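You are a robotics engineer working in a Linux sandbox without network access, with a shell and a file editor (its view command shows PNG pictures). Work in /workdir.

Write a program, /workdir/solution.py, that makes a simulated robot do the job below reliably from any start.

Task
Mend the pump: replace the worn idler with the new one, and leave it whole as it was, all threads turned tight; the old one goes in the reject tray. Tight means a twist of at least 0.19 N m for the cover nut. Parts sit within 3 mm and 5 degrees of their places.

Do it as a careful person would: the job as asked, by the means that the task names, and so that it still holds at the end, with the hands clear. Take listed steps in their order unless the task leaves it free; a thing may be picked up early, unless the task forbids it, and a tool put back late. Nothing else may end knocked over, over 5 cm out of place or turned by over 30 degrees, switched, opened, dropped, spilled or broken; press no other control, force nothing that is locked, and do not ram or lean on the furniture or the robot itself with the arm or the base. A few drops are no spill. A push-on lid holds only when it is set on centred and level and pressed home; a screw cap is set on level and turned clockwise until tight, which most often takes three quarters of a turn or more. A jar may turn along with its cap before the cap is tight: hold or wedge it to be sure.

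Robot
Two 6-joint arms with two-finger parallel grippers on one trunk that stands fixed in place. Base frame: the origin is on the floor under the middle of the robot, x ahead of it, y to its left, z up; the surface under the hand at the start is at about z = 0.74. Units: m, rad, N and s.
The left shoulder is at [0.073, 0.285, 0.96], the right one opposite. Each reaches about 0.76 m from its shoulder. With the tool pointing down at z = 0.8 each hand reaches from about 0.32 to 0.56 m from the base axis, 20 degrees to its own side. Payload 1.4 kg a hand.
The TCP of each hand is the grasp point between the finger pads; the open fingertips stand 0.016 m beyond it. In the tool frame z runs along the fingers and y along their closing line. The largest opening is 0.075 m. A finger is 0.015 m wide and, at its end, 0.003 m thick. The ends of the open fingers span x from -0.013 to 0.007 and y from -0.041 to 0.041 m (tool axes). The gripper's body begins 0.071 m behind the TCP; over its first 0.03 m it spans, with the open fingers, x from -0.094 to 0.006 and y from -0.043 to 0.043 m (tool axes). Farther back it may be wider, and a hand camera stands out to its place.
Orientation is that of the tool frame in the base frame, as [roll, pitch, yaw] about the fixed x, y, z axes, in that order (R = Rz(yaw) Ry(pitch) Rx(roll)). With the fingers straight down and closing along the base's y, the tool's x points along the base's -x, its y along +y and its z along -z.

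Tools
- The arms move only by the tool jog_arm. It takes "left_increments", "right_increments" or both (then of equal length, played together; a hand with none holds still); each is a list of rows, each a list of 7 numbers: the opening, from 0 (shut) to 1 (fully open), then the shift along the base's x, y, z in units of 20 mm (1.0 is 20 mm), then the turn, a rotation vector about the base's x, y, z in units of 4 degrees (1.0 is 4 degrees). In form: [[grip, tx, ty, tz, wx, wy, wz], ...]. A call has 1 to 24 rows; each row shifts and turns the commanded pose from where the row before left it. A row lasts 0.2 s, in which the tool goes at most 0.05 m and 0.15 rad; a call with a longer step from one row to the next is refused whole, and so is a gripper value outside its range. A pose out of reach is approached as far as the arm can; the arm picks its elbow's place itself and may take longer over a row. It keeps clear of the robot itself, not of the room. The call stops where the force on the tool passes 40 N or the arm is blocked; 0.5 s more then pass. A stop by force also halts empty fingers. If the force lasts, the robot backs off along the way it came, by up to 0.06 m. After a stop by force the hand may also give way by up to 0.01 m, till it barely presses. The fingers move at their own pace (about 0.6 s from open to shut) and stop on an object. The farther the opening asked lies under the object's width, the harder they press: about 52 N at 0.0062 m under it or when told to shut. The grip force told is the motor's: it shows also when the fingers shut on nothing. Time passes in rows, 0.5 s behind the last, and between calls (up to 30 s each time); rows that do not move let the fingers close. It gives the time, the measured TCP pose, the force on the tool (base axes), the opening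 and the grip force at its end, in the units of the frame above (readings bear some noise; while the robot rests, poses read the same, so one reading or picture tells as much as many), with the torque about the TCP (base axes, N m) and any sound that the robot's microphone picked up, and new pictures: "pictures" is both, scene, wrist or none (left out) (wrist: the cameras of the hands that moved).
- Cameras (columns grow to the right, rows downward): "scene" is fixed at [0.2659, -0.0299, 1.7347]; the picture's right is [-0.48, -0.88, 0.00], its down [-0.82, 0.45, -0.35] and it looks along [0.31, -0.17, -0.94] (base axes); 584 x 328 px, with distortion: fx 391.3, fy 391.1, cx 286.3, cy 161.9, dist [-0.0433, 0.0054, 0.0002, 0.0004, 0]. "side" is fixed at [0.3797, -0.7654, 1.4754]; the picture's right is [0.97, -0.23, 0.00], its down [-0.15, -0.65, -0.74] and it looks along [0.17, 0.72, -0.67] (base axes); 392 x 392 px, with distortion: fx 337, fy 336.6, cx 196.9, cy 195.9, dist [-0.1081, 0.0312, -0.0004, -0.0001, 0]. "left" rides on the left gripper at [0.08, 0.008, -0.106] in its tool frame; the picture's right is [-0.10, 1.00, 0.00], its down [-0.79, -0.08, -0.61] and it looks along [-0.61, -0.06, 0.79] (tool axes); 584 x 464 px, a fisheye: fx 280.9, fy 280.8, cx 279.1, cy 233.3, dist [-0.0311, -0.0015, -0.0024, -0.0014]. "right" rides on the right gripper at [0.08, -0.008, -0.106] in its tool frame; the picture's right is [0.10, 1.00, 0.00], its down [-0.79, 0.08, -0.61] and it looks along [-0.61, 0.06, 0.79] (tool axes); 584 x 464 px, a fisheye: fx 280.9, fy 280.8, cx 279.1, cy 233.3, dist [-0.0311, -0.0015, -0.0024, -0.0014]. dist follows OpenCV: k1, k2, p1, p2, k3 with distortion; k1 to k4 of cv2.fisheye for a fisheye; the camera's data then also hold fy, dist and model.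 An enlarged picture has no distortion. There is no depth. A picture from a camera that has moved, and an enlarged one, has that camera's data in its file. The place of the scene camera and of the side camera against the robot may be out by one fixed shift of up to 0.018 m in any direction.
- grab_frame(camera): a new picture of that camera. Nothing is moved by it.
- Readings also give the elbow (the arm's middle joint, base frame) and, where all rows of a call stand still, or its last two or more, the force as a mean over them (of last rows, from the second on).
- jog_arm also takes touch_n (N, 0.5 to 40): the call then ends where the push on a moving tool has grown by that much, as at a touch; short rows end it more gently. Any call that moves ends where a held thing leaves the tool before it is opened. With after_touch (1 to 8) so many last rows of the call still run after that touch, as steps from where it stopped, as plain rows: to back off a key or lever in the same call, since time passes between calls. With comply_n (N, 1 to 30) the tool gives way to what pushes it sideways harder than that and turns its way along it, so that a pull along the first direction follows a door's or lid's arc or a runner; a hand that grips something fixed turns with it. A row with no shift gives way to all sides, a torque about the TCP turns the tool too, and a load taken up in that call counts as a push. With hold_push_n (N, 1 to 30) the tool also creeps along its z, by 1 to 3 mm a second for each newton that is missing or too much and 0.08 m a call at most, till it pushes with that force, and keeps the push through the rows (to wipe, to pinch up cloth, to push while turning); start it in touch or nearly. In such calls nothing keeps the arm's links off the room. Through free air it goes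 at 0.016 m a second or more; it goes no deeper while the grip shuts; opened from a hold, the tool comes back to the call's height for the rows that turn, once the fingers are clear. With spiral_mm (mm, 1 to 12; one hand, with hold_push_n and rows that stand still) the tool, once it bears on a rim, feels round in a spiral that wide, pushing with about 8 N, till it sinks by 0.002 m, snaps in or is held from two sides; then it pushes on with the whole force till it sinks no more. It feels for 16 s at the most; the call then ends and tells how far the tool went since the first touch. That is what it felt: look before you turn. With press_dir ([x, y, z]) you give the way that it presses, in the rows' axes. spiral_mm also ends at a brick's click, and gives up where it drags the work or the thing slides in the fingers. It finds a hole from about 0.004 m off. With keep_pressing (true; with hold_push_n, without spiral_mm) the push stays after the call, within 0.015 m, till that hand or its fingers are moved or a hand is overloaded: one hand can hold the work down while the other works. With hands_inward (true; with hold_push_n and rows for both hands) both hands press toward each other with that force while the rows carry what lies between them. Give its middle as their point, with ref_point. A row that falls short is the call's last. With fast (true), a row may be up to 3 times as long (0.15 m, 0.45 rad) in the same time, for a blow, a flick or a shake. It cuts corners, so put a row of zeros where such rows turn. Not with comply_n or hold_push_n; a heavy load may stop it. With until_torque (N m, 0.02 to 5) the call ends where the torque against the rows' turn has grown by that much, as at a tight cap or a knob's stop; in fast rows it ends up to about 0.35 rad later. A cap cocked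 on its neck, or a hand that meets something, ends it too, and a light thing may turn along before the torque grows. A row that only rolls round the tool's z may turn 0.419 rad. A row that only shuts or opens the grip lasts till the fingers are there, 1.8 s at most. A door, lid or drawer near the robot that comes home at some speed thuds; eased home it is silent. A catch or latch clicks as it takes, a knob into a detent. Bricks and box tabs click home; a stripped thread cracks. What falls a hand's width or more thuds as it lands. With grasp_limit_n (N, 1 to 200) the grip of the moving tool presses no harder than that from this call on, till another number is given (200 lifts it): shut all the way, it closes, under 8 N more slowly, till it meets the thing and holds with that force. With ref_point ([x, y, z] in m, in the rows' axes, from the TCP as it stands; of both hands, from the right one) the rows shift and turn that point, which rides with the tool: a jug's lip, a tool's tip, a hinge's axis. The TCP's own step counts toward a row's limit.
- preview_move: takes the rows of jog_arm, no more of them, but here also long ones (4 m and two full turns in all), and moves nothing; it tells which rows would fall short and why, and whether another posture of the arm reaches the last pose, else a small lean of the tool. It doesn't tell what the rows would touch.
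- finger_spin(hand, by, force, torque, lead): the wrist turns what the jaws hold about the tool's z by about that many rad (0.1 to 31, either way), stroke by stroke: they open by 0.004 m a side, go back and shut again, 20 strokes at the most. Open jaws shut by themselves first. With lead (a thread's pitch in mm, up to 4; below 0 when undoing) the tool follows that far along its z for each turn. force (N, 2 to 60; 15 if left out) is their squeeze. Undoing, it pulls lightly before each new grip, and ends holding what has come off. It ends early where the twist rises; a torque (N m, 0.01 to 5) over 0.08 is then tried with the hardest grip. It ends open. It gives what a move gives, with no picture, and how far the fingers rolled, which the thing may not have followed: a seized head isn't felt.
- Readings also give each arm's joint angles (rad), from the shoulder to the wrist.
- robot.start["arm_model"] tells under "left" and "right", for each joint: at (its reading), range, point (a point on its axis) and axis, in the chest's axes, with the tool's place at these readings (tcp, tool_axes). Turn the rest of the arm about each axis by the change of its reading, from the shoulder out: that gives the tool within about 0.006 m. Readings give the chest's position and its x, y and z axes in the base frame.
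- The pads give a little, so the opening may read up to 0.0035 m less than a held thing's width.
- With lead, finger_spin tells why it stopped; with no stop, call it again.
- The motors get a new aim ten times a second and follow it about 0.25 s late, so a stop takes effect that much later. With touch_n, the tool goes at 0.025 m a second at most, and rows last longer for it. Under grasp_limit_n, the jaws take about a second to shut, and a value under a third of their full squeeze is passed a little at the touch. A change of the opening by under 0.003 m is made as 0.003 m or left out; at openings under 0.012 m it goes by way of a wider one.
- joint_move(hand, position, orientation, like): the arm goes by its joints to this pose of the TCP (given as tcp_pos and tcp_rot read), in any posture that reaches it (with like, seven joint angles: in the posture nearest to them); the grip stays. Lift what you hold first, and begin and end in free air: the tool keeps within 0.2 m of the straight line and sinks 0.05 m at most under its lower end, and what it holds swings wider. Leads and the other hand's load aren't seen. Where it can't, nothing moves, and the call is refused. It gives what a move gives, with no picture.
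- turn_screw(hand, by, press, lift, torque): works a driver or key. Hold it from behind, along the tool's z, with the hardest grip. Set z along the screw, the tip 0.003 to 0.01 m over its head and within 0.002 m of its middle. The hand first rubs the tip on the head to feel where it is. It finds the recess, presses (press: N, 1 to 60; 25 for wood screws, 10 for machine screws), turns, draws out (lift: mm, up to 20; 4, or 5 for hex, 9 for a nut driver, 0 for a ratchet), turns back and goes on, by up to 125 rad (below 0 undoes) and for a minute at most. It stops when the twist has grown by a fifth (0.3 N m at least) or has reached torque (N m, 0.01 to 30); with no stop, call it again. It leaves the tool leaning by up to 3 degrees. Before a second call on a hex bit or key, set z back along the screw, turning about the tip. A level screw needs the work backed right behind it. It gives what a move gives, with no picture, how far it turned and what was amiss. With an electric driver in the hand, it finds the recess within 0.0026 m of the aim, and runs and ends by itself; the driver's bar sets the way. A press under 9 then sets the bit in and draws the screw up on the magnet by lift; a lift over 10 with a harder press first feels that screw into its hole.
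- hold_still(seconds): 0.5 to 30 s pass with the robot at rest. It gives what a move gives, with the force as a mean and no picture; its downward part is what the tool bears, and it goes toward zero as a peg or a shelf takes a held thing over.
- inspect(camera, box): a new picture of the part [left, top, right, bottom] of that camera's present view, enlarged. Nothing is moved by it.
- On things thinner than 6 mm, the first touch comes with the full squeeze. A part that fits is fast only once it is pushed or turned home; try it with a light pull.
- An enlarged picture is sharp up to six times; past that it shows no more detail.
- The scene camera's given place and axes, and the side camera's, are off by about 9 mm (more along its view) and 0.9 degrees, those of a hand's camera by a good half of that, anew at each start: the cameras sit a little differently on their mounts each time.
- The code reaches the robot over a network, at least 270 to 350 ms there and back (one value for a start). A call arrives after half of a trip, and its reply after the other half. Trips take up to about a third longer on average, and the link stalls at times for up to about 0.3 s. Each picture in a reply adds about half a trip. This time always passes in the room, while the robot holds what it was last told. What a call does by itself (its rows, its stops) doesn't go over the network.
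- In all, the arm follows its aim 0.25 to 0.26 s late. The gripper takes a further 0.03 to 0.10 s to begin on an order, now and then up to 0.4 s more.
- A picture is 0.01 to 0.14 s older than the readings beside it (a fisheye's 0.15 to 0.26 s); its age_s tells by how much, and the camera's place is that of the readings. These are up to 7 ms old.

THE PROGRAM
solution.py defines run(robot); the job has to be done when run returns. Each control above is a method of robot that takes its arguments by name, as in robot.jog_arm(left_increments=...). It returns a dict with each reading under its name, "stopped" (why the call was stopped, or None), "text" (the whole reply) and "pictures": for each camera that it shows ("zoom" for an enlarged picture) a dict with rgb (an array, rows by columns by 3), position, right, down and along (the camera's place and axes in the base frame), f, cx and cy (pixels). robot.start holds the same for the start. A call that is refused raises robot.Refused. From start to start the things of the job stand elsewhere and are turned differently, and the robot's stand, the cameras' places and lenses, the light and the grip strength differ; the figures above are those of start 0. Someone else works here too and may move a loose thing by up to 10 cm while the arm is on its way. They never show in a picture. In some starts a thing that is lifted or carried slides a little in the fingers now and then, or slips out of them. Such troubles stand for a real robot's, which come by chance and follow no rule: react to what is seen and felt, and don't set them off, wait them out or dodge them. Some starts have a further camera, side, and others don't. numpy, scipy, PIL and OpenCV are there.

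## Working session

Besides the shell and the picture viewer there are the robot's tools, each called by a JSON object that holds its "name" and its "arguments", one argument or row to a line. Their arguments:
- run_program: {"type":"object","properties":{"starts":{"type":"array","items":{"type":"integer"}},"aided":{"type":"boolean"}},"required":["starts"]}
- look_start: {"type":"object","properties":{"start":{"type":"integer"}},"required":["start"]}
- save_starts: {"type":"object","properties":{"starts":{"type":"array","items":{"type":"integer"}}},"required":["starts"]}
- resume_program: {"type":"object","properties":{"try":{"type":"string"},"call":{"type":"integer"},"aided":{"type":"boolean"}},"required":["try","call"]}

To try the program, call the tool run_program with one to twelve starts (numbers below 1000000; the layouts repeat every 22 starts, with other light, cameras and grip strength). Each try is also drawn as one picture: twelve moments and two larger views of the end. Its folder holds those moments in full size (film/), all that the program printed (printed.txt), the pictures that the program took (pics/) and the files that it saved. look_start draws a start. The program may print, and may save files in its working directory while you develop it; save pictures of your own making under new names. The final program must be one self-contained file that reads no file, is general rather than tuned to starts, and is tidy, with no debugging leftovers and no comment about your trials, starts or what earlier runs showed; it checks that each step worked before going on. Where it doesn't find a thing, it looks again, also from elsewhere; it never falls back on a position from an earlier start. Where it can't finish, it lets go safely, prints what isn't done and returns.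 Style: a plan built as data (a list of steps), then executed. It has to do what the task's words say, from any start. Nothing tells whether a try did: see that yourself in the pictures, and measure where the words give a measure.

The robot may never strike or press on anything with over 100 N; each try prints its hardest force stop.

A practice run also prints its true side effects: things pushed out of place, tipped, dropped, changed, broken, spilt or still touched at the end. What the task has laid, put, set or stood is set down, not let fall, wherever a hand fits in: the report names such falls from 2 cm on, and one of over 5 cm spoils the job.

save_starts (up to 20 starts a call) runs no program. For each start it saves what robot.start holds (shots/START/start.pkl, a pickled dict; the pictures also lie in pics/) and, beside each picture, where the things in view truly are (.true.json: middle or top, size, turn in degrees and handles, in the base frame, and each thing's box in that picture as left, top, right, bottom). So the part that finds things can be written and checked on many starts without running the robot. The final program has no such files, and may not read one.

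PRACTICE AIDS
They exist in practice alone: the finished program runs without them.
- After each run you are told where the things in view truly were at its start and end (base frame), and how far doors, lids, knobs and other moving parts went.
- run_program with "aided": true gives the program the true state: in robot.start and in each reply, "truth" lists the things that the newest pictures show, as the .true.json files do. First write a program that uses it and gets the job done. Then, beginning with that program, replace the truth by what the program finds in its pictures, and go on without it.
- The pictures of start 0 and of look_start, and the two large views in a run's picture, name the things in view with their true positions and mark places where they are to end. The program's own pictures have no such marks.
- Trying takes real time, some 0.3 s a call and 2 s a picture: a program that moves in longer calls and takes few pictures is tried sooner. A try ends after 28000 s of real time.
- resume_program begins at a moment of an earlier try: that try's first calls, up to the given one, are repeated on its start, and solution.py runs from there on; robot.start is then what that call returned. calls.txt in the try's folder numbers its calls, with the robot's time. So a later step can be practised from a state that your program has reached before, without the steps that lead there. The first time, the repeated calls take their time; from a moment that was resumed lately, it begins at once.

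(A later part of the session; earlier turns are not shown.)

{"name": "run_program", "arguments": {
  "starts": [27,31,34,35,38,39,40,41,42,43,44,45],
  "aided": true
}}

```text
start 27: the program ran to its end; ended at 1680 s after 820 calls; force stops 0; side effects: none; picture: runs/033_start27/film.png
truly, at the start (base frame, m): idler middle [0.45, -0.338, 0.76], turned -104.0 degrees; pump cover middle [0.52, -0.2, 0.792], turned -90.0 degrees; pump pulley middle [0.52, -0.182, 0.83], turned -90.0 degrees; cover nut middle [0.52, -0.142, 0.806], turned -90.0 degrees; cover nut middle [0.52, -0.258, 0.806], turned -90.0 degrees; worn idler middle [0.521, -0.219, 0.784], turned 75.0 degrees; pump scrap top [0.545, 0.07, 0.744], turned -87.0 degrees; reject tray middle [0.545, 0.07, 0.754], turned -87.0 degrees
truly, at the end (base frame, m): driving gear middle [0.52, -0.182, 0.801], turned -90.0 degrees; idler middle [0.52, -0.218, 0.784], turned -165.0 degrees; pump cover middle [0.52, -0.2, 0.792], turned -90.0 degrees; pump pulley middle [0.52, -0.182, 0.83], turned -92.0 degrees; cover nut middle [0.52, -0.142, 0.806], turned -32.0 degrees; cover nut middle [0.52, -0.258, 0.806], turned 62.0 degrees; worn idler middle [0.536, 0.062, 0.764], turned 33.0 degrees; pump scrap top [0.545, 0.07, 0.744], turned -87.0 degrees; reject tray middle [0.545, 0.07, 0.754], turned -87.0 degrees; safety goggles middle [0.675, -0.46, 0.777], turned -102.0 degrees; rubber mallet middle [0.705, 0.13, 0.769], turned -86.0 degrees
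= draw_tight(first nut, 0.1745) -> 0.3600
= draw_tight(second nut, 0.1745) -> 0.4000
FINISHED #820 t1680.2 cpu158

start 31: the program ran to its end; ended at 1678 s after 858 calls; force stops 0; side effects: none; picture: runs/033_start31/film.png
truly, at the start (base frame, m): idler middle [0.448, -0.247, 0.76], turned 20.0 degrees; pump cover middle [0.52, -0.15, 0.792], turned -90.0 degrees; pump pulley middle [0.52, -0.132, 0.83], turned -90.0 degrees; cover nut middle [0.52, -0.092, 0.806], turned -90.0 degrees; cover nut middle [0.52, -0.208, 0.806], turned -90.0 degrees; pump scrap top [0.545, 0.12, 0.744], turned -87.0 degrees; reject tray middle [0.545, 0.12, 0.754], turned -87.0 degrees
truly, at the end (base frame, m): driving gear middle [0.52, -0.132, 0.801], turned -90.0 degrees; idler middle [0.52, -0.168, 0.784], turned -75.0 degrees; pump cover middle [0.52, -0.15, 0.792], turned -90.0 degrees; pump pulley middle [0.52, -0.132, 0.83], turned -94.0 degrees; cover nut middle [0.52, -0.092, 0.806], turned -43.0 degrees; cover nut middle [0.52, -0.208, 0.806], turned 55.0 degrees; worn idler middle [0.551, 0.12, 0.764], turned 36.0 degrees; pump scrap top [0.545, 0.12, 0.744], turned -87.0 degrees; safety goggles middle [0.675, -0.41, 0.777], turned -102.0 degrees; reject tray middle [0.545, 0.12, 0.754], turned -87.0 degrees
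Setback: the second nut is not where it was.
ASTRAY second nut state 506
FOUND 511 [ -50.4  -126.29    0.99] r[0.   0.   1.15] tilt0 base [390.43 -99.85 753.45]
TRUTH [('cover nut', [0.394, -0.099, 0.75], 0), ('cover nut', [0.52, -0.208, 0.812], 0)]
= draw_tight(first nut, 0.1745) -> 0.4400
= draw_tight(second nut, 0.1745) -> 0.3600
FINISHED #858 t1678.1 cpu184

start 34: the program ran to its end; ended at 1685 s after 837 calls; force stops 0; side effects: none; picture: runs/033_start34/film.png
truly, at the start (base frame, m): idler middle [0.511, -0.377, 0.76], turned 40.0 degrees; pump cover middle [0.52, -0.2, 0.792], turned -90.0 degrees; pump pulley middle [0.52, -0.182, 0.83], turned -90.0 degrees; cover nut middle [0.52, -0.142, 0.806], turned -90.0 degrees; cover nut middle [0.52, -0.258, 0.806], turned -90.0 degrees; worn idler middle [0.521, -0.219, 0.784], turned 75.0 degrees; pump scrap top [0.545, 0.07, 0.744], turned -87.0 degrees; reject tray middle [0.545, 0.07, 0.754], turned -87.0 degrees
truly, at the end (base frame, m): driving gear middle [0.52, -0.182, 0.801], turned -90.0 degrees; idler middle [0.52, -0.218, 0.784], turned -15.0 degrees; pump cover middle [0.52, -0.2, 0.792], turned -90.0 degrees; pump pulley middle [0.52, -0.182, 0.83], turned -91.0 degrees; cover nut middle [0.52, -0.142, 0.806], turned -43.0 degrees; cover nut middle [0.52, -0.258, 0.806], turned 58.0 degrees; worn idler middle [0.541, 0.065, 0.764], turned 31.0 degrees; pump scrap top [0.545, 0.07, 0.744], turned -87.0 degrees; reject tray middle [0.545, 0.07, 0.754], turned -87.0 degrees; safety goggles middle [0.675, -0.46, 0.777], turned -102.0 degrees; rubber mallet middle [0.705, 0.13, 0.769], turned -86.0 degrees
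= draw_tight(first nut, 0.1745) -> 0.4000
= draw_tight(second nut, 0.1745) -> 0.4100
FINISHED #837 t1684.5 cpu172

start 35: the program ran to its end; ended at 1721 s after 897 calls; force stops 0; side effects: none; picture: runs/033_start35/film.png
truly, at the start (base frame, m): idler middle [0.368, -0.258, 0.76], turned -89.0 degrees; pump cover middle [0.52, -0.15, 0.792], turned -90.0 degrees; pump pulley middle [0.52, -0.132, 0.83], turned -90.0 degrees; cover nut middle [0.52, -0.092, 0.806], turned -90.0 degrees; cover nut middle [0.52, -0.208, 0.806], turned -90.0 degrees; worn idler middle [0.521, -0.169, 0.784], turned 75.0 degrees; pump scrap top [0.545, 0.12, 0.744], turned -87.0 degrees; reject tray middle [0.545, 0.12, 0.754], turned -87.0 degrees; safety goggles middle [0.675, -0.41, 0.777], turned -102.0 degrees
truly, at the end (base frame, m): driving gear middle [0.52, -0.132, 0.801], turned -90.0 degrees; idler middle [0.52, -0.168, 0.784], turned -166.0 degrees; pump cover middle [0.519, -0.15, 0.792], turned -90.0 degrees; pump pulley middle [0.52, -0.132, 0.83], turned -94.0 degrees; cover nut middle [0.52, -0.092, 0.806], turned -26.0 degrees; cover nut middle [0.52, -0.208, 0.806], turned 55.0 degrees; worn idler middle [0.529, 0.091, 0.764], turned 33.0 degrees; pump scrap top [0.545, 0.12, 0.744], turned -87.0 degrees; safety goggles middle [0.675, -0.41, 0.777], turned -102.0 degrees; reject tray middle [0.545, 0.12, 0.754], turned -87.0 degrees
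= draw_tight(first nut, 0.1745) -> 0.4200
= draw_tight(second nut, 0.1745) -> 0.4200
FINISHED #897 t1721.1 cpu180

start 38: the program ran to its end; ended at 1153 s after 511 calls; force stops 0; side effects: none; picture: runs/033_start38/film.png
truly, at the start (base frame, m): idler middle [0.436, -0.321, 0.76], turned 103.0 degrees; pump cover middle [0.47, -0.2, 0.792], turned -90.0 degrees; pump pulley middle [0.47, -0.182, 0.83], turned -90.0 degrees; cover nut middle [0.47, -0.142, 0.806], turned -90.0 degrees; cover nut middle [0.47, -0.258, 0.806], turned -90.0 degrees; worn idler middle [0.471, -0.219, 0.784], turned 75.0 degrees; pump scrap top [0.495, 0.07, 0.744], turned -87.0 degrees; reject tray middle [0.495, 0.07, 0.754], turned -87.0 degrees; safety goggles middle [0.625, -0.46, 0.777], turned -102.0 degrees
truly, at the end (base frame, m): driving gear middle [0.47, -0.182, 0.801], turned -90.0 degrees; idler middle [0.436, -0.321, 0.76], turned 103.0 degrees; pump cover middle [0.518, -0.394, 0.75], turned -140.0 degrees; pump pulley middle [0.354, -0.073, 0.748], turned -60.0 degrees; cover nut middle [0.337, -0.294, 0.75], turned -126.0 degrees; cover nut middle [0.338, -0.219, 0.75], turned 21.0 degrees; worn idler middle [0.471, -0.219, 0.784], turned 75.0 degrees; pump scrap top [0.495, 0.07, 0.744], turned -87.0 degrees; safety goggles middle [0.637, -0.472, 0.777], turned -106.0 degrees; leaflet middle [0.859, -0.28, 0.873], turned -91.0 degrees; clipboard middle [0.785, -0.7, 0.749], turned -94.0 degrees; reject tray middle [0.495, 0.07, 0.754], turned -87.0 degrees
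4  48.19   6.84] r[  0.     0.   -49.57] tilt0 base [ 509.28 -391.7   755.27]
TRUTH [('cover nut', [0.337, -0.294, 0.75], 0), ('cover nut', [0.338, -0.219, 0.75], 0)]
Setback: the cover is not where it was.
ASTRAY cover state 405
FOUND 410 [194.51  48.39   6.24] r[  0.    0.  -49.5] tilt0 base [ 509.5  -391.87  754.81]
TRUTH [('cover nut', [0.337, -0.294, 0.75], 0), ('cover nut', [0.338, -0.219, 0.75], 0)]
Setback: the cover is not where it was.
ASTRAY cover state 419
FOUND 424 [194.42  48.4    6.2 ] r[  0.     0.   -49.47] tilt0 base [ 509.19 -392.    754.39]
TRUTH [('cover nut', [0.337, -0.294, 0.75], 0), ('cover nut', [0.338, -0.219, 0.75], 0)]
Setback: the cover is not where it was.
ASTRAY cover state 431
FOUND 436 [194.49  48.36   6.39] r[  0.    0.  -49.5] tilt0 base [ 509.47 -391.56  754.63]
TRUTH [('cover nut', [0.337, -0.294, 0.75], 0), ('cover nut', [0.338, -0.219, 0.75], 0)]
Setback: the cover is not where it was.
ASTRAY cover state 439
FOUND 444 [194.28  48.32   6.68] r[  0.     0.   -49.46] tilt0 base [ 509.32 -391.47  754.68]
TRUTH [('cover nut', [0.337, -0.294, 0.75], 0), ('cover nut', [0.338, -0.219, 0.75], 0)]
Setback: the cover is not where it was.
ASTRAY cover state 447
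FOUND 452 [194.49  48.87   6.  ] r[  0.     0.   -49.45] tilt0 base [ 509.38 -391.8   753.51]
TRUTH [('cover nut', [0.337, -0.294, 0.75], 0), ('cover nut', [0.338, -0.219, 0.75], 0)]
Setback: the cover is not where it was.
ASTRAY cover state 461
FOUND 466 [194.43  48.5    6.35] r[  0.     0.   -49.41] tilt0 base [ 509.44 -391.65  754.47]
TRUTH [('cover nut', [0.337, -0.294, 0.75], 0), ('cover nut', [0.338, -0.219, 0.75], 0)]
Setback: the cover is not where it was.
ASTRAY cover state 473
FOUND 478 [194.39  48.18   6.62] r[  0.     0.   -49.61] tilt0 base [ 509.13 -391.71  755.  ]
TRUTH [('cover nut', [0.337, -0.294, 0.75], 0), ('cover nut', [0.338, -0.219, 0.75], 0)]
Setback: the cover is not where it was.
ASTRAY cover state 487
FOUND 492 [194.32  48.34   6.75] r[  0.     0.   -49.54] tilt0 base [ 509.44 -391.45  754.71]
TRUTH [('cover nut', [0.337, -0.294, 0.75], 0), ('cover nut', [0.338, -0.219, 0.75], 0)]
Setback: the cover is not where it was.
ASTRAY cover state 501
FOUND 506 [194.44  49.01   5.47] r[  0.     0.   -49.45] tilt0 base [ 510.01 -391.81  753.93]
TRUTH [('cover nut', [0.337, -0.294, 0.75], 0), ('cover nut', [0.338, -0.219, 0.75], 0)]
Setback: the cover is not where it was.
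raise Hopeless("the step keeps failing")
<run_path>.Hopeless: the step keeps failing

start 39: the program ran to its end; ended at 1368 s after 608 calls; force stops 0; side effects: none; picture: runs/033_start39/film.png
truly, at the start (base frame, m): idler middle [0.357, -0.205, 0.76], turned -94.0 degrees; pump cover middle [0.47, -0.2, 0.792], turned -90.0 degrees; pump pulley middle [0.47, -0.182, 0.83], turned -90.0 degrees; cover nut middle [0.47, -0.142, 0.806], turned -90.0 degrees; cover nut middle [0.47, -0.258, 0.806], turned -90.0 degrees; worn idler middle [0.471, -0.219, 0.784], turned 75.0 degrees; pump scrap top [0.458, -0.06, 0.744], turned -173.0 degrees; reject tray middle [0.458, -0.06, 0.754], turned -173.0 degrees; safety goggles middle [0.625, -0.46, 0.777], turned -102.0 degrees; rubber mallet middle [0.655, 0.13, 0.769], turned -86.0 degrees
truly, at the end (base frame, m): driving gear middle [0.47, -0.182, 0.801], turned -90.0 degrees; idler middle [0.479, -0.235, 0.791], turned -121.0 degrees; pump cover middle [0.307, 0.034, 0.75], turned -134.0 degrees; pump pulley middle [0.44, -0.369, 0.748], turned -61.0 degrees; cover nut middle [0.324, -0.116, 0.75], turned -107.0 degrees; cover nut middle [0.341, -0.351, 0.75], turned -27.0 degrees; worn idler middle [0.458, -0.065, 0.764], turned 104.0 degrees; pump scrap top [0.458, -0.06, 0.744], turned -173.0 degrees; leaflet middle [0.861, -0.239, 0.873], turned -88.0 degrees; safety goggles middle [0.625, -0.46, 0.777], turned -102.0 degrees; rubber mallet middle [0.655, 0.13, 0.769], turned -86.0 degrees; reject tray middle [0.458, -0.06, 0.754], turned -173.0 degrees
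Y cover state 328
FOUND 336 [ 0.    0.   41.23] r[0.  0.  0.6] tilt0 base [ 479.49 -202.43  788.97]
TRUTH [('cover nut', [0.324, -0.116, 0.75], 0), ('cover nut', [0.341, -0.351, 0.75], 0)]
NOTE dropped worn idler [-139.12  -15.71   50.31] r[-0.48  0.07 44.63] tilt0
Setback: the worn idler left the fingers.
ASTRAY worn idler state 372
FOUND 377 [-125.01  -40.38   10.66] r[ 0.    0.   48.29] tilt0 base [438.8  -74.24 766.47]
TRUTH [('idler', [0.357, -0.205, 0.76], 0), ('worn idler', [0.434, -0.073, 0.764], 0)]
NOTE dropped new idler [17.19 -4.52 62.07] r[ -0.72   0.89 -74.21] tilt1
Setback: the new idler left the fingers.
ASTRAY new idler state 419
FOUND 429 [-22.65 -71.75   4.99] r[-61.47 -45.05 -62.19] tilt72 base [ 426.02 -177.54  748.63]
TRUTH [('idler', [0.479, -0.235, 0.791], 97), ('worn idler', [0.458, -0.065, 0.764], 0)]
Setback: the new idler is not where it was.
ASTRAY new idler state 432
FOUND 464 [-101.37  -82.95   85.9 ] r[ 38.42 -11.38 -52.83] tilt39 base [389.75 -90.62 838.96]
TRUTH [('idler', [0.479, -0.235, 0.791], 97), ('worn idler', [0.458, -0.065, 0.764], 0)]
Setback: the new idler is not where it was.
ASTRAY new idler state 468
FOUND 491 [ 24.25 199.57  87.47] yaw11.6 lean33.0 base [ 668.46 -227.07  807.95]
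TRUTH [('idler', [0.479, -0.235, 0.791], 97), ('worn idler', [0.458, -0.065, 0.764], 0)]
Setback: the new idler lies otherwise than it seemed.
Setback: the new idler lies otherwise than it seemed.
Setback: the new idler lies otherwise than it seemed.
Setback: the new idler lies otherwise than it seemed.
Setback: the new idler lies otherwise than it seemed.
Setback: the new idler lies otherwise than it seemed.
Setback: the new idler lies otherwise than it seemed.
Setback: the new idler lies otherwise than it seemed.
Setback: the hand does not come to rest at the new idler.
Setback: the new idler is not where it was.
ASTRAY new idler state 549
FOUND 557 [214.84 242.43  64.48] yaw89.8 lean34.4 base [ 708.64 -421.01  787.71]
TRUTH [('idler', [0.479, -0.235, 0.791], 97), ('worn idler', [0.458, -0.065, 0.764], 0)]
Setback: the new idler lies otherwise than it seemed.
Setback: the new idler is not where it was.
ASTRAY new idler state 565
FOUND 605 [ 62.1  260.82  60.31] yaw93.3 lean41.8 base [ 727.06 -268.5   783.73]
TRUTH [('idler', [0.479, -0.235, 0.791], 97), ('worn idler', [0.458, -0.065, 0.764], 0)]
Setback: the new idler lies otherwise than it seemed.
raise Hopeless("the step keeps failing")
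<run_path>.Hopeless: the step keeps failing

start 40: the program ran to its end; ended at 1168 s after 535 calls; force stops 0; side effects: pump worn was dropped, not set down; picture: runs/033_start40/film.png
truly, at the start (base frame, m): idler middle [0.368, -0.266, 0.76], turned -170.0 degrees; pump cover middle [0.47, -0.15, 0.792], turned -90.0 degrees; pump pulley middle [0.47, -0.132, 0.83], turned -90.0 degrees; cover nut middle [0.47, -0.092, 0.806], turned -90.0 degrees; cover nut middle [0.47, -0.208, 0.806], turned -90.0 degrees; pump scrap top [0.495, 0.12, 0.744], turned -87.0 degrees; reject tray middle [0.495, 0.12, 0.754], turned -87.0 degrees
truly, at the end (base frame, m): driving gear middle [0.47, -0.132, 0.801], turned -89.0 degrees; idler middle [0.368, -0.266, 0.76], turned -170.0 degrees; pump cover middle [0.368, -0.435, 0.75], turned 136.0 degrees; pump pulley middle [0.326, -0.142, 0.748], turned -75.0 degrees; cover nut middle [0.369, -0.021, 0.75], turned -110.0 degrees; cover nut middle [0.43, -0.347, 0.75], turned -20.0 degrees; worn idler middle [0.474, -0.169, 0.796], turned 107.0 degrees; pump scrap top [0.495, 0.12, 0.744], turned -87.0 degrees; safety goggles middle [0.625, -0.41, 0.777], turned -102.0 degrees; reject tray middle [0.495, 0.12, 0.754], turned -87.0 degrees
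NOTE dropped worn idler [-50.74  21.01 115.38] r[ 0.85 -1.4   3.52] tilt2
Setback: the worn idler left the fingers.
ASTRAY worn idler state 327
FOUND 366 [ -34.24 -289.63   48.04] yaw7.8 lean37.3 base [ 202.22 -113.69  767.44]
TRUTH [('idler', [0.368, -0.266, 0.76], 0), ('worn idler', [0.474, -0.169, 0.796], 70)]
Setback: the worn idler is not where it was.
ASTRAY worn idler state 369
FOUND 395 [ -26.28 -293.5    44.67] yaw0.1 lean37.4 base [ 198.64 -121.01  765.1 ]
TRUTH [('idler', [0.368, -0.266, 0.76], 0), ('worn idler', [0.474, -0.169, 0.796], 70)]
Setback: the worn idler is not where it was.
ASTRAY worn idler state 398
TRUTH [('idler', [0.368, -0.266, 0.76], 0), ('worn idler', [0.474, -0.169, 0.796], 70)]
try: _find(job,part,*a); say('FOUND',job.robot.n,fmt(part.place),'base',apply(job.arm.in_base(part.place),part.shape.middle)*1000)
raise Hopeless(f"the {part.name} is nowhere to be seen")
<run_path>.Hopeless: the worn idler is nowhere to be seen

start 41: the program ran to its end; ended at 1734 s after 879 calls; force stops 0; side effects: none; picture: runs/033_start41/film.png
truly, at the start (base frame, m): idler middle [0.334, -0.199, 0.76], turned -78.0 degrees; pump cover middle [0.47, -0.2, 0.792], turned -90.0 degrees; pump pulley middle [0.47, -0.182, 0.83], turned -90.0 degrees; cover nut middle [0.47, -0.142, 0.806], turned -90.0 degrees; cover nut middle [0.47, -0.258, 0.806], turned -90.0 degrees; worn idler middle [0.471, -0.219, 0.784], turned 75.0 degrees; pump scrap top [0.495, 0.07, 0.744], turned -87.0 degrees; reject tray middle [0.495, 0.07, 0.754], turned -87.0 degrees; safety goggles middle [0.625, -0.46, 0.777], turned -102.0 degrees
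truly, at the end (base frame, m): driving gear middle [0.47, -0.182, 0.801], turned -90.0 degrees; idler middle [0.47, -0.218, 0.784], turned -75.0 degrees; pump cover middle [0.47, -0.2, 0.792], turned -90.0 degrees; pump pulley middle [0.47, -0.182, 0.83], turned -91.0 degrees; cover nut middle [0.47, -0.142, 0.806], turned -44.0 degrees; cover nut middle [0.47, -0.258, 0.806], turned 2.0 degrees; worn idler middle [0.486, 0.047, 0.764], turned 31.0 degrees; pump scrap top [0.495, 0.07, 0.744], turned -87.0 degrees; reject tray middle [0.495, 0.07, 0.754], turned -87.0 degrees; safety goggles middle [0.625, -0.46, 0.777], turned -102.0 degrees; rubber mallet middle [0.655, 0.13, 0.769], turned -86.0 degrees
NOTE dropped pulley [-81.5  -54.13 114.04] r[-0.37 -0.12 15.01] tilt0
Setback: the pulley left the fingers.
ASTRAY pulley state 35
FOUND 40 [ -27.44 -108.64   -2.79] r[ 0.    0.   69.05] tilt0 base [ 360.45 -170.56  744.97]
TRUTH []
Setback: the pulley lies otherwise than it seemed.
NOTE dropped new idler [16.72 -3.49 60.76] r[  -0.89    0.6  -104.22] tilt1
Setback: the new idler left the fingers.
ASTRAY new idler state 451
FOUND 456 [ 53.18 124.54  -0.75] r[ -0.    -0.   -97.01] tilt0 base [ 595.2  -248.38  756.62]
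TRUTH [('idler', [0.594, -0.254, 0.76], 0), ('worn idler', [0.486, 0.047, 0.764], 0)]
Setback: the first nut is not where it was.
ASTRAY first nut state 529
FOUND 534 [116.07 -43.21   1.14] r[ 0.    0.   76.27] tilt0 base [ 427.29 -314.83  750.72]
TRUTH [('cover nut', [0.337, -0.295, 0.75], 0), ('cover nut', [0.427, -0.316, 0.75], 0)]
= draw_tight(first nut, 0.1745) -> 0.4100
= draw_tight(second nut, 0.1745) -> 0.4000
FINISHED #879 t1733.6 cpu191

start 42: the program ran to its end; ended at 1365 s after 623 calls; force stops 0; side effects: none; picture: runs/033_start42/film.png
truly, at the start (base frame, m): driving gear middle [0.52, -0.132, 0.801], turned -90.0 degrees; idler middle [0.605, -0.212, 0.76], turned 38.0 degrees; pump cover middle [0.52, -0.15, 0.792], turned -90.0 degrees; pump pulley middle [0.52, -0.132, 0.83], turned -90.0 degrees; cover nut middle [0.52, -0.092, 0.806], turned -90.0 degrees; cover nut middle [0.52, -0.208, 0.806], turned -90.0 degrees; worn idler middle [0.521, -0.169, 0.784], turned 75.0 degrees; pump scrap top [0.545, 0.12, 0.744], turned -87.0 degrees; reject tray middle [0.545, 0.12, 0.754], turned -87.0 degrees; safety goggles middle [0.675, -0.41, 0.777], turned -102.0 degrees
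truly, at the end (base frame, m): driving gear middle [0.52, -0.132, 0.801], turned -92.0 degrees; idler middle [0.605, -0.212, 0.76], turned 38.0 degrees; pump cover middle [0.357, -0.345, 0.75], turned 136.0 degrees; pump pulley middle [0.376, -0.144, 0.748], turned -75.0 degrees; cover nut middle [0.39, -0.038, 0.75], turned -107.0 degrees; cover nut middle [0.463, -0.304, 0.75], turned -21.0 degrees; worn idler middle [0.521, -0.169, 0.784], turned 77.0 degrees; pump scrap top [0.545, 0.12, 0.744], turned -87.0 degrees; safety goggles middle [0.675, -0.41, 0.777], turned -102.0 degrees; reject tray middle [0.545, 0.12, 0.754], turned -87.0 degrees
NOTE dropped cover [-0.71  0.97 89.29] r[-0.28  0.18  0.11] tilt0
Setback: the cover left the fingers.
ASTRAY cover state 383
FOUND 391 [ 0.    0.   41.04] r[ 0.    0.   -0.23] tilt0 base [ 522.4  -152.7   788.24]
TRUTH [('cover nut', [0.39, -0.038, 0.75], 0), ('cover nut', [0.463, -0.304, 0.75], 0)]
Setback: the cover does not come off.
NOTE dropped worn idler [18.    1.46 96.01] r[ 0.11 -0.02 15.07] tilt0
Setback: the worn idler left the fingers.
ASTRAY worn idler state 444
TRUTH [('idler', [0.605, -0.212, 0.76], 0), ('worn idler', [0.521, -0.169, 0.784], 0)]
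try: _find(job,part,*a); say('FOUND',job.robot.n,fmt(part.place),'base',apply(job.arm.in_base(part.place),part.shape.middle)*1000)
raise Hopeless(f"the {part.name} is nowhere to be seen")
<run_path>.Hopeless: the worn idler is nowhere to be seen

start 43: the program ran to its end; ended at 1125 s after 540 calls; force stops 1, the hardest at 52 N; side effects: none; picture: runs/033_start43/film.png
truly, at the start (base frame, m): idler middle [0.33, -0.304, 0.76], turned -177.0 degrees; pump cover middle [0.47, -0.25, 0.792], turned -90.0 degrees; pump pulley middle [0.47, -0.232, 0.83], turned -90.0 degrees; cover nut middle [0.47, -0.192, 0.806], turned -90.0 degrees; cover nut middle [0.47, -0.308, 0.806], turned -90.0 degrees; worn idler middle [0.471, -0.269, 0.784], turned 75.0 degrees; pump scrap top [0.495, 0.02, 0.744], turned -87.0 degrees; reject tray middle [0.495, 0.02, 0.754], turned -87.0 degrees; safety goggles middle [0.625, -0.51, 0.777], turned -102.0 degrees
truly, at the end (base frame, m): driving gear middle [0.47, -0.232, 0.801], turned -89.0 degrees; idler middle [0.631, -0.284, 0.756], turned -150.0 degrees; pump cover middle [0.367, -0.459, 0.75], turned 136.0 degrees; pump pulley middle [0.325, -0.182, 0.748], turned -75.0 degrees; cover nut middle [0.385, -0.103, 0.75], turned -93.0 degrees; cover nut middle [0.458, -0.402, 0.75], turned -28.0 degrees; worn idler middle [0.493, 0.018, 0.764], turned 15.0 degrees; pump scrap top [0.495, 0.02, 0.744], turned -87.0 degrees; rubber mallet middle [0.655, 0.08, 0.769], turned -86.0 degrees; reject tray middle [0.495, 0.02, 0.754], turned -87.0 degrees; leaflet middle [0.86, -0.268, 0.873], turned -93.0 degrees; safety goggles middle [0.625, -0.51, 0.777], turned -102.0 degrees; penetrating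 oil can middle [0.795, 0.26, 0.821], turned -90.0 degrees; lid middle [0.795, 0.26, 0.893], turned -90.0 degrees
NOTE dropped pulley [ -69.75 -146.27    5.21] r[-0.32  0.07 15.14] tilt0
NOTE dropped new idler [15.57 -6.28 70.27] r[ -1.1    1.18 -74.14] tilt2
Setback: the new idler left the fingers.
ASTRAY new idler state 394
FOUND 402 [-11.61 -83.44  70.75] r[-63.77 -36.75 -52.24] tilt71 base [ 408.03 -233.22  816.53]
TRUTH [('idler', [0.631, -0.284, 0.756], 123), ('worn idler', [0.493, 0.018, 0.764], 0)]
Setback: the new idler is not where it was.
ASTRAY new idler state 407
FOUND 437 [24.82 -5.31 61.2 ] r[ 64.4   48.41 -61.1 ] tilt76 base [ 449.   -268.97  805.03]
TRUTH [('idler', [0.631, -0.284, 0.756], 123), ('worn idler', [0.493, 0.018, 0.764], 0)]
Setback: the new idler is not where it was.
ASTRAY new idler state 440
FOUND 448 [ -3.04 -83.62  72.52] r[-62.87 -44.98 -59.2 ] tilt73 base [ 408.51 -243.81  816.71]
TRUTH [('idler', [0.631, -0.284, 0.756], 123), ('worn idler', [0.493, 0.018, 0.764], 0)]
Setback: the hand does not come to rest at the new idler.
Setback: the new idler is not where it was.
ASTRAY new idler state 464
FOUND 494 [23.81 -5.93 59.46] r[ 59.01  58.75 -73.75] tilt76 base [ 448.83 -268.57  802.88]
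TRUTH [('idler', [0.631, -0.284, 0.756], 123), ('worn idler', [0.493, 0.018, 0.764], 0)]
Setback: the new idler is not where it was.
ASTRAY new idler state 497
FOUND 505 [ -2.98 -83.82  72.07] r[-52.3  -62.84 -83.53] tilt73 base [ 408.45 -243.5   816.7 ]
TRUTH [('idler', [0.631, -0.284, 0.756], 123), ('worn idler', [0.493, 0.018, 0.764], 0)]
Setback: the new idler is not where it was.
ASTRAY new idler state 510
FOUND 530 [-80.24 229.63  30.95] r[-26.96 -29.91 -98.24] tilt35 base [ 714.14 -165.75  785.34]
TRUTH [('idler', [0.631, -0.284, 0.756], 123), ('worn idler', [0.493, 0.018, 0.764], 0)]
Setback: the arm was stopped: stopped in row 4 (right hand): the force on the tool passed its limit at 52 N (the readings are from after the stop); the commanded pose is now the measured one.
Setback: there is no way to grip the new idler.
Setback: there is no way to grip the new idler.
Setback: there is no way to grip the new idler.
Setback: there is no way to grip the new idler.
Setback: there is no way to grip the new idler.
Setback: there is no way to grip the new idler.
Setback: there is no way to grip the new idler.
Setback: there is no way to grip the new idler.
raise Hopeless("the step keeps failing")
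<run_path>.Hopeless: the step keeps failing

start 44: the program ran to its end; ended at 426 s after 185 calls; force stops 0; side effects: none; picture: runs/033_start44/film.png
truly, at the start (base frame, m): idler middle [0.614, -0.168, 0.76], turned -140.0 degrees; pump cover middle [0.47, -0.2, 0.792], turned -90.0 degrees; pump pulley middle [0.47, -0.182, 0.83], turned -90.0 degrees; cover nut middle [0.47, -0.142, 0.806], turned -90.0 degrees; cover nut middle [0.47, -0.258, 0.806], turned -90.0 degrees; worn idler middle [0.471, -0.219, 0.784], turned 75.0 degrees; pump scrap top [0.495, 0.07, 0.744], turned -87.0 degrees; reject tray middle [0.495, 0.07, 0.754], turned -87.0 degrees; safety goggles middle [0.625, -0.46, 0.777], turned -102.0 degrees
truly, at the end (base frame, m): driving gear middle [0.47, -0.182, 0.801], turned -90.0 degrees; idler middle [0.614, -0.168, 0.76], turned -140.0 degrees; pump cover middle [0.47, -0.2, 0.792], turned -90.0 degrees; pump pulley middle [0.236, -0.132, 0.748], turned -77.0 degrees; cover nut middle [0.47, -0.142, 0.806], turned -90.0 degrees; cover nut middle [0.47, -0.258, 0.806], turned -90.0 degrees; worn idler middle [0.471, -0.219, 0.784], turned 75.0 degrees; pump scrap top [0.495, 0.07, 0.744], turned -87.0 degrees; reject tray middle [0.495, 0.07, 0.754], turned -87.0 degrees; rubber mallet middle [0.655, 0.13, 0.769], turned -86.0 degrees; safety goggles middle [0.625, -0.46, 0.777], turned -102.0 degrees
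 [0.236, -0.132, 0.748], 0)]
Setback: the pulley lies otherwise than it seemed.
Setback: the pulley is not where it was.
ASTRAY pulley state 97
FOUND 102 [ -67.7  -235.34   -1.85] r[ 0.    0.   14.23] tilt0 base [ 227.76 -130.23  747.78]
TRUTH [('pump pulley', [0.236, -0.132, 0.748], 0), ('pump pulley', [0.236, -0.132, 0.748], 0)]
Setback: the pulley is not where it was.
ASTRAY pulley state 107
FOUND 112 [ -67.68 -235.2    -1.63] r[  -0.     -0.   -171.06] tilt0 base [ 226.77 -130.1   748.2 ]
TRUTH [('pump pulley', [0.236, -0.132, 0.748], 0), ('pump pulley', [0.236, -0.132, 0.748], 0)]
Setback: the pulley is not where it was.
ASTRAY pulley state 117
FOUND 122 [ -67.71 -235.23   -1.96] r[  0.     0.   176.08] tilt0 base [ 226.88 -130.08  747.94]
TRUTH [('pump pulley', [0.236, -0.132, 0.748], 0), ('pump pulley', [0.236, -0.132, 0.748], 0)]
Setback: the pulley is not where it was.
ASTRAY pulley state 127
FOUND 132 [ -67.58 -235.26   -1.99] r[0.  0.  8.2] tilt0 base [ 226.84 -130.01  748.13]
TRUTH [('pump pulley', [0.236, -0.132, 0.748], 0), ('pump pulley', [0.236, -0.132, 0.748], 0)]
Setback: the pulley is not where it was.
ASTRAY pulley state 137
FOUND 142 [ -67.54 -235.21   -2.07] r[ 0.    0.   21.03] tilt0 base [ 226.79 -130.26  748.03]
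TRUTH [('pump pulley', [0.236, -0.132, 0.748], 0), ('pump pulley', [0.236, -0.132, 0.748], 0)]
Setback: the pulley is not where it was.
ASTRAY pulley state 147
FOUND 152 [ -67.67 -235.21   -1.96] r[ 0.    0.   13.62] tilt0 base [ 227.44 -130.71  747.5 ]
TRUTH [('pump pulley', [0.236, -0.132, 0.748], 0), ('pump pulley', [0.236, -0.132, 0.748], 0)]
Setback: the pulley is not where it was.
ASTRAY pulley state 155
FOUND 160 [ -67.73 -235.02   -0.99] r[ 0.    0.   12.67] tilt0 base [ 227.11 -130.2   748.74]
TRUTH [('pump pulley', [0.236, -0.132, 0.748], 0), ('pump pulley', [0.236, -0.132, 0.748], 0)]
Setback: the pulley is not where it was.
ASTRAY pulley state 165
FOUND 170 [ -67.59 -235.3    -2.15] r[  -0.     -0.   -173.08] tilt0 base [ 227.73 -130.62  747.61]
TRUTH [('pump pulley', [0.236, -0.132, 0.748], 0), ('pump pulley', [0.236, -0.132, 0.748], 0)]
Setback: the pulley is not where it was.
ASTRAY pulley state 175
FOUND 180 [ -67.42 -235.17   -1.88] r[ 0.    0.   20.33] tilt0 base [ 226.6  -130.56  747.87]
TRUTH [('pump pulley', [0.236, -0.132, 0.748], 0), ('pump pulley', [0.236, -0.132, 0.748], 0)]
Setback: the pulley is not where it was.
raise Hopeless("the step keeps failing")
<run_path>.Hopeless: the step keeps failing

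start 45: the program ran to its end; ended at 1275 s after 574 calls; force stops 0; side effects: none; picture: runs/033_start45/film.png
truly, at the start (base frame, m): driving gear middle [0.47, -0.082, 0.801], turned -90.0 degrees; idler middle [0.379, -0.291, 0.76], turned -85.0 degrees; pump cover middle [0.47, -0.1, 0.792], turned -90.0 degrees; pump pulley middle [0.47, -0.082, 0.83], turned -90.0 degrees; cover nut middle [0.47, -0.042, 0.806], turned -90.0 degrees; cover nut middle [0.47, -0.158, 0.806], turned -90.0 degrees; worn idler middle [0.471, -0.119, 0.784], turned 75.0 degrees; pump scrap top [0.495, 0.17, 0.744], turned -87.0 degrees; reject tray middle [0.495, 0.17, 0.754], turned -87.0 degrees; safety goggles middle [0.625, -0.36, 0.777], turned -102.0 degrees
truly, at the end (base frame, m): driving gear middle [0.47, -0.082, 0.801], turned -89.0 degrees; idler middle [0.379, -0.291, 0.76], turned -85.0 degrees; pump cover middle [0.412, -0.402, 0.75], turned -179.0 degrees; pump pulley middle [0.337, 0.012, 0.748], turned -74.0 degrees; cover nut middle [0.333, -0.194, 0.75], turned -125.0 degrees; cover nut middle [0.472, -0.25, 0.75], turned -20.0 degrees; worn idler middle [0.471, -0.118, 0.784], turned 76.0 degrees; pump scrap top [0.495, 0.17, 0.744], turned -87.0 degrees; safety goggles middle [0.625, -0.36, 0.777], turned -102.0 degrees; reject tray middle [0.495, 0.17, 0.754], turned -87.0 degrees
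NOTE dropped pulley [ -10.25 -146.23   44.51] r[-0.26 -0.05 15.29] tilt0
Setback: the pulley left the fingers.
ASTRAY pulley state 37
FOUND 42 [  -2.9  -152.75   -2.95] r[ 0.    0.   13.41] tilt0 base [316.9  -99.5  743.35]
TRUTH [('pump pulley', [0.317, -0.098, 0.748], 0), ('pump pulley', [0.317, -0.098, 0.748], 0)]
NOTE dropped cover [-2.28  2.12 97.25] r[0.07 0.46 0.11] tilt0
Setback: the cover left the fingers.
ASTRAY cover state 347
FOUND 355 [ 0.    0.   41.43] r[0.   0.   0.07] tilt0 base [ 471.29 -104.78  788.9 ]
TRUTH [('cover nut', [0.333, -0.194, 0.75], 0), ('cover nut', [0.472, -0.25, 0.75], 0)]
NOTE dropped worn idler [17.99  1.2  46.08] r[ 0.27 -0.05 14.95] tilt0
Setback: the worn idler left the fingers.
ASTRAY worn idler state 389
FOUND 429 [  20.72 -292.67   44.35] yaw-2.6 lean36.0 base [ 189.25 -122.58  767.49]
TRUTH [('idler', [0.379, -0.291, 0.76], 0), ('worn idler', [0.471, -0.118, 0.784], 0)]
Setback: the worn idler is not where it was.
ASTRAY worn idler state 432
TRUTH [('idler', [0.379, -0.291, 0.76], 0), ('worn idler', [0.471, -0.118, 0.784], 0)]
try: _find(job,part,*a); say('FOUND',job.robot.n,fmt(part.place),'base',apply(job.arm.in_base(part.place),part.shape.middle)*1000)
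raise Hopeless(f"the {part.name} is nowhere to be seen")
<run_path>.Hopeless: the worn idler is nowhere to be seen
```

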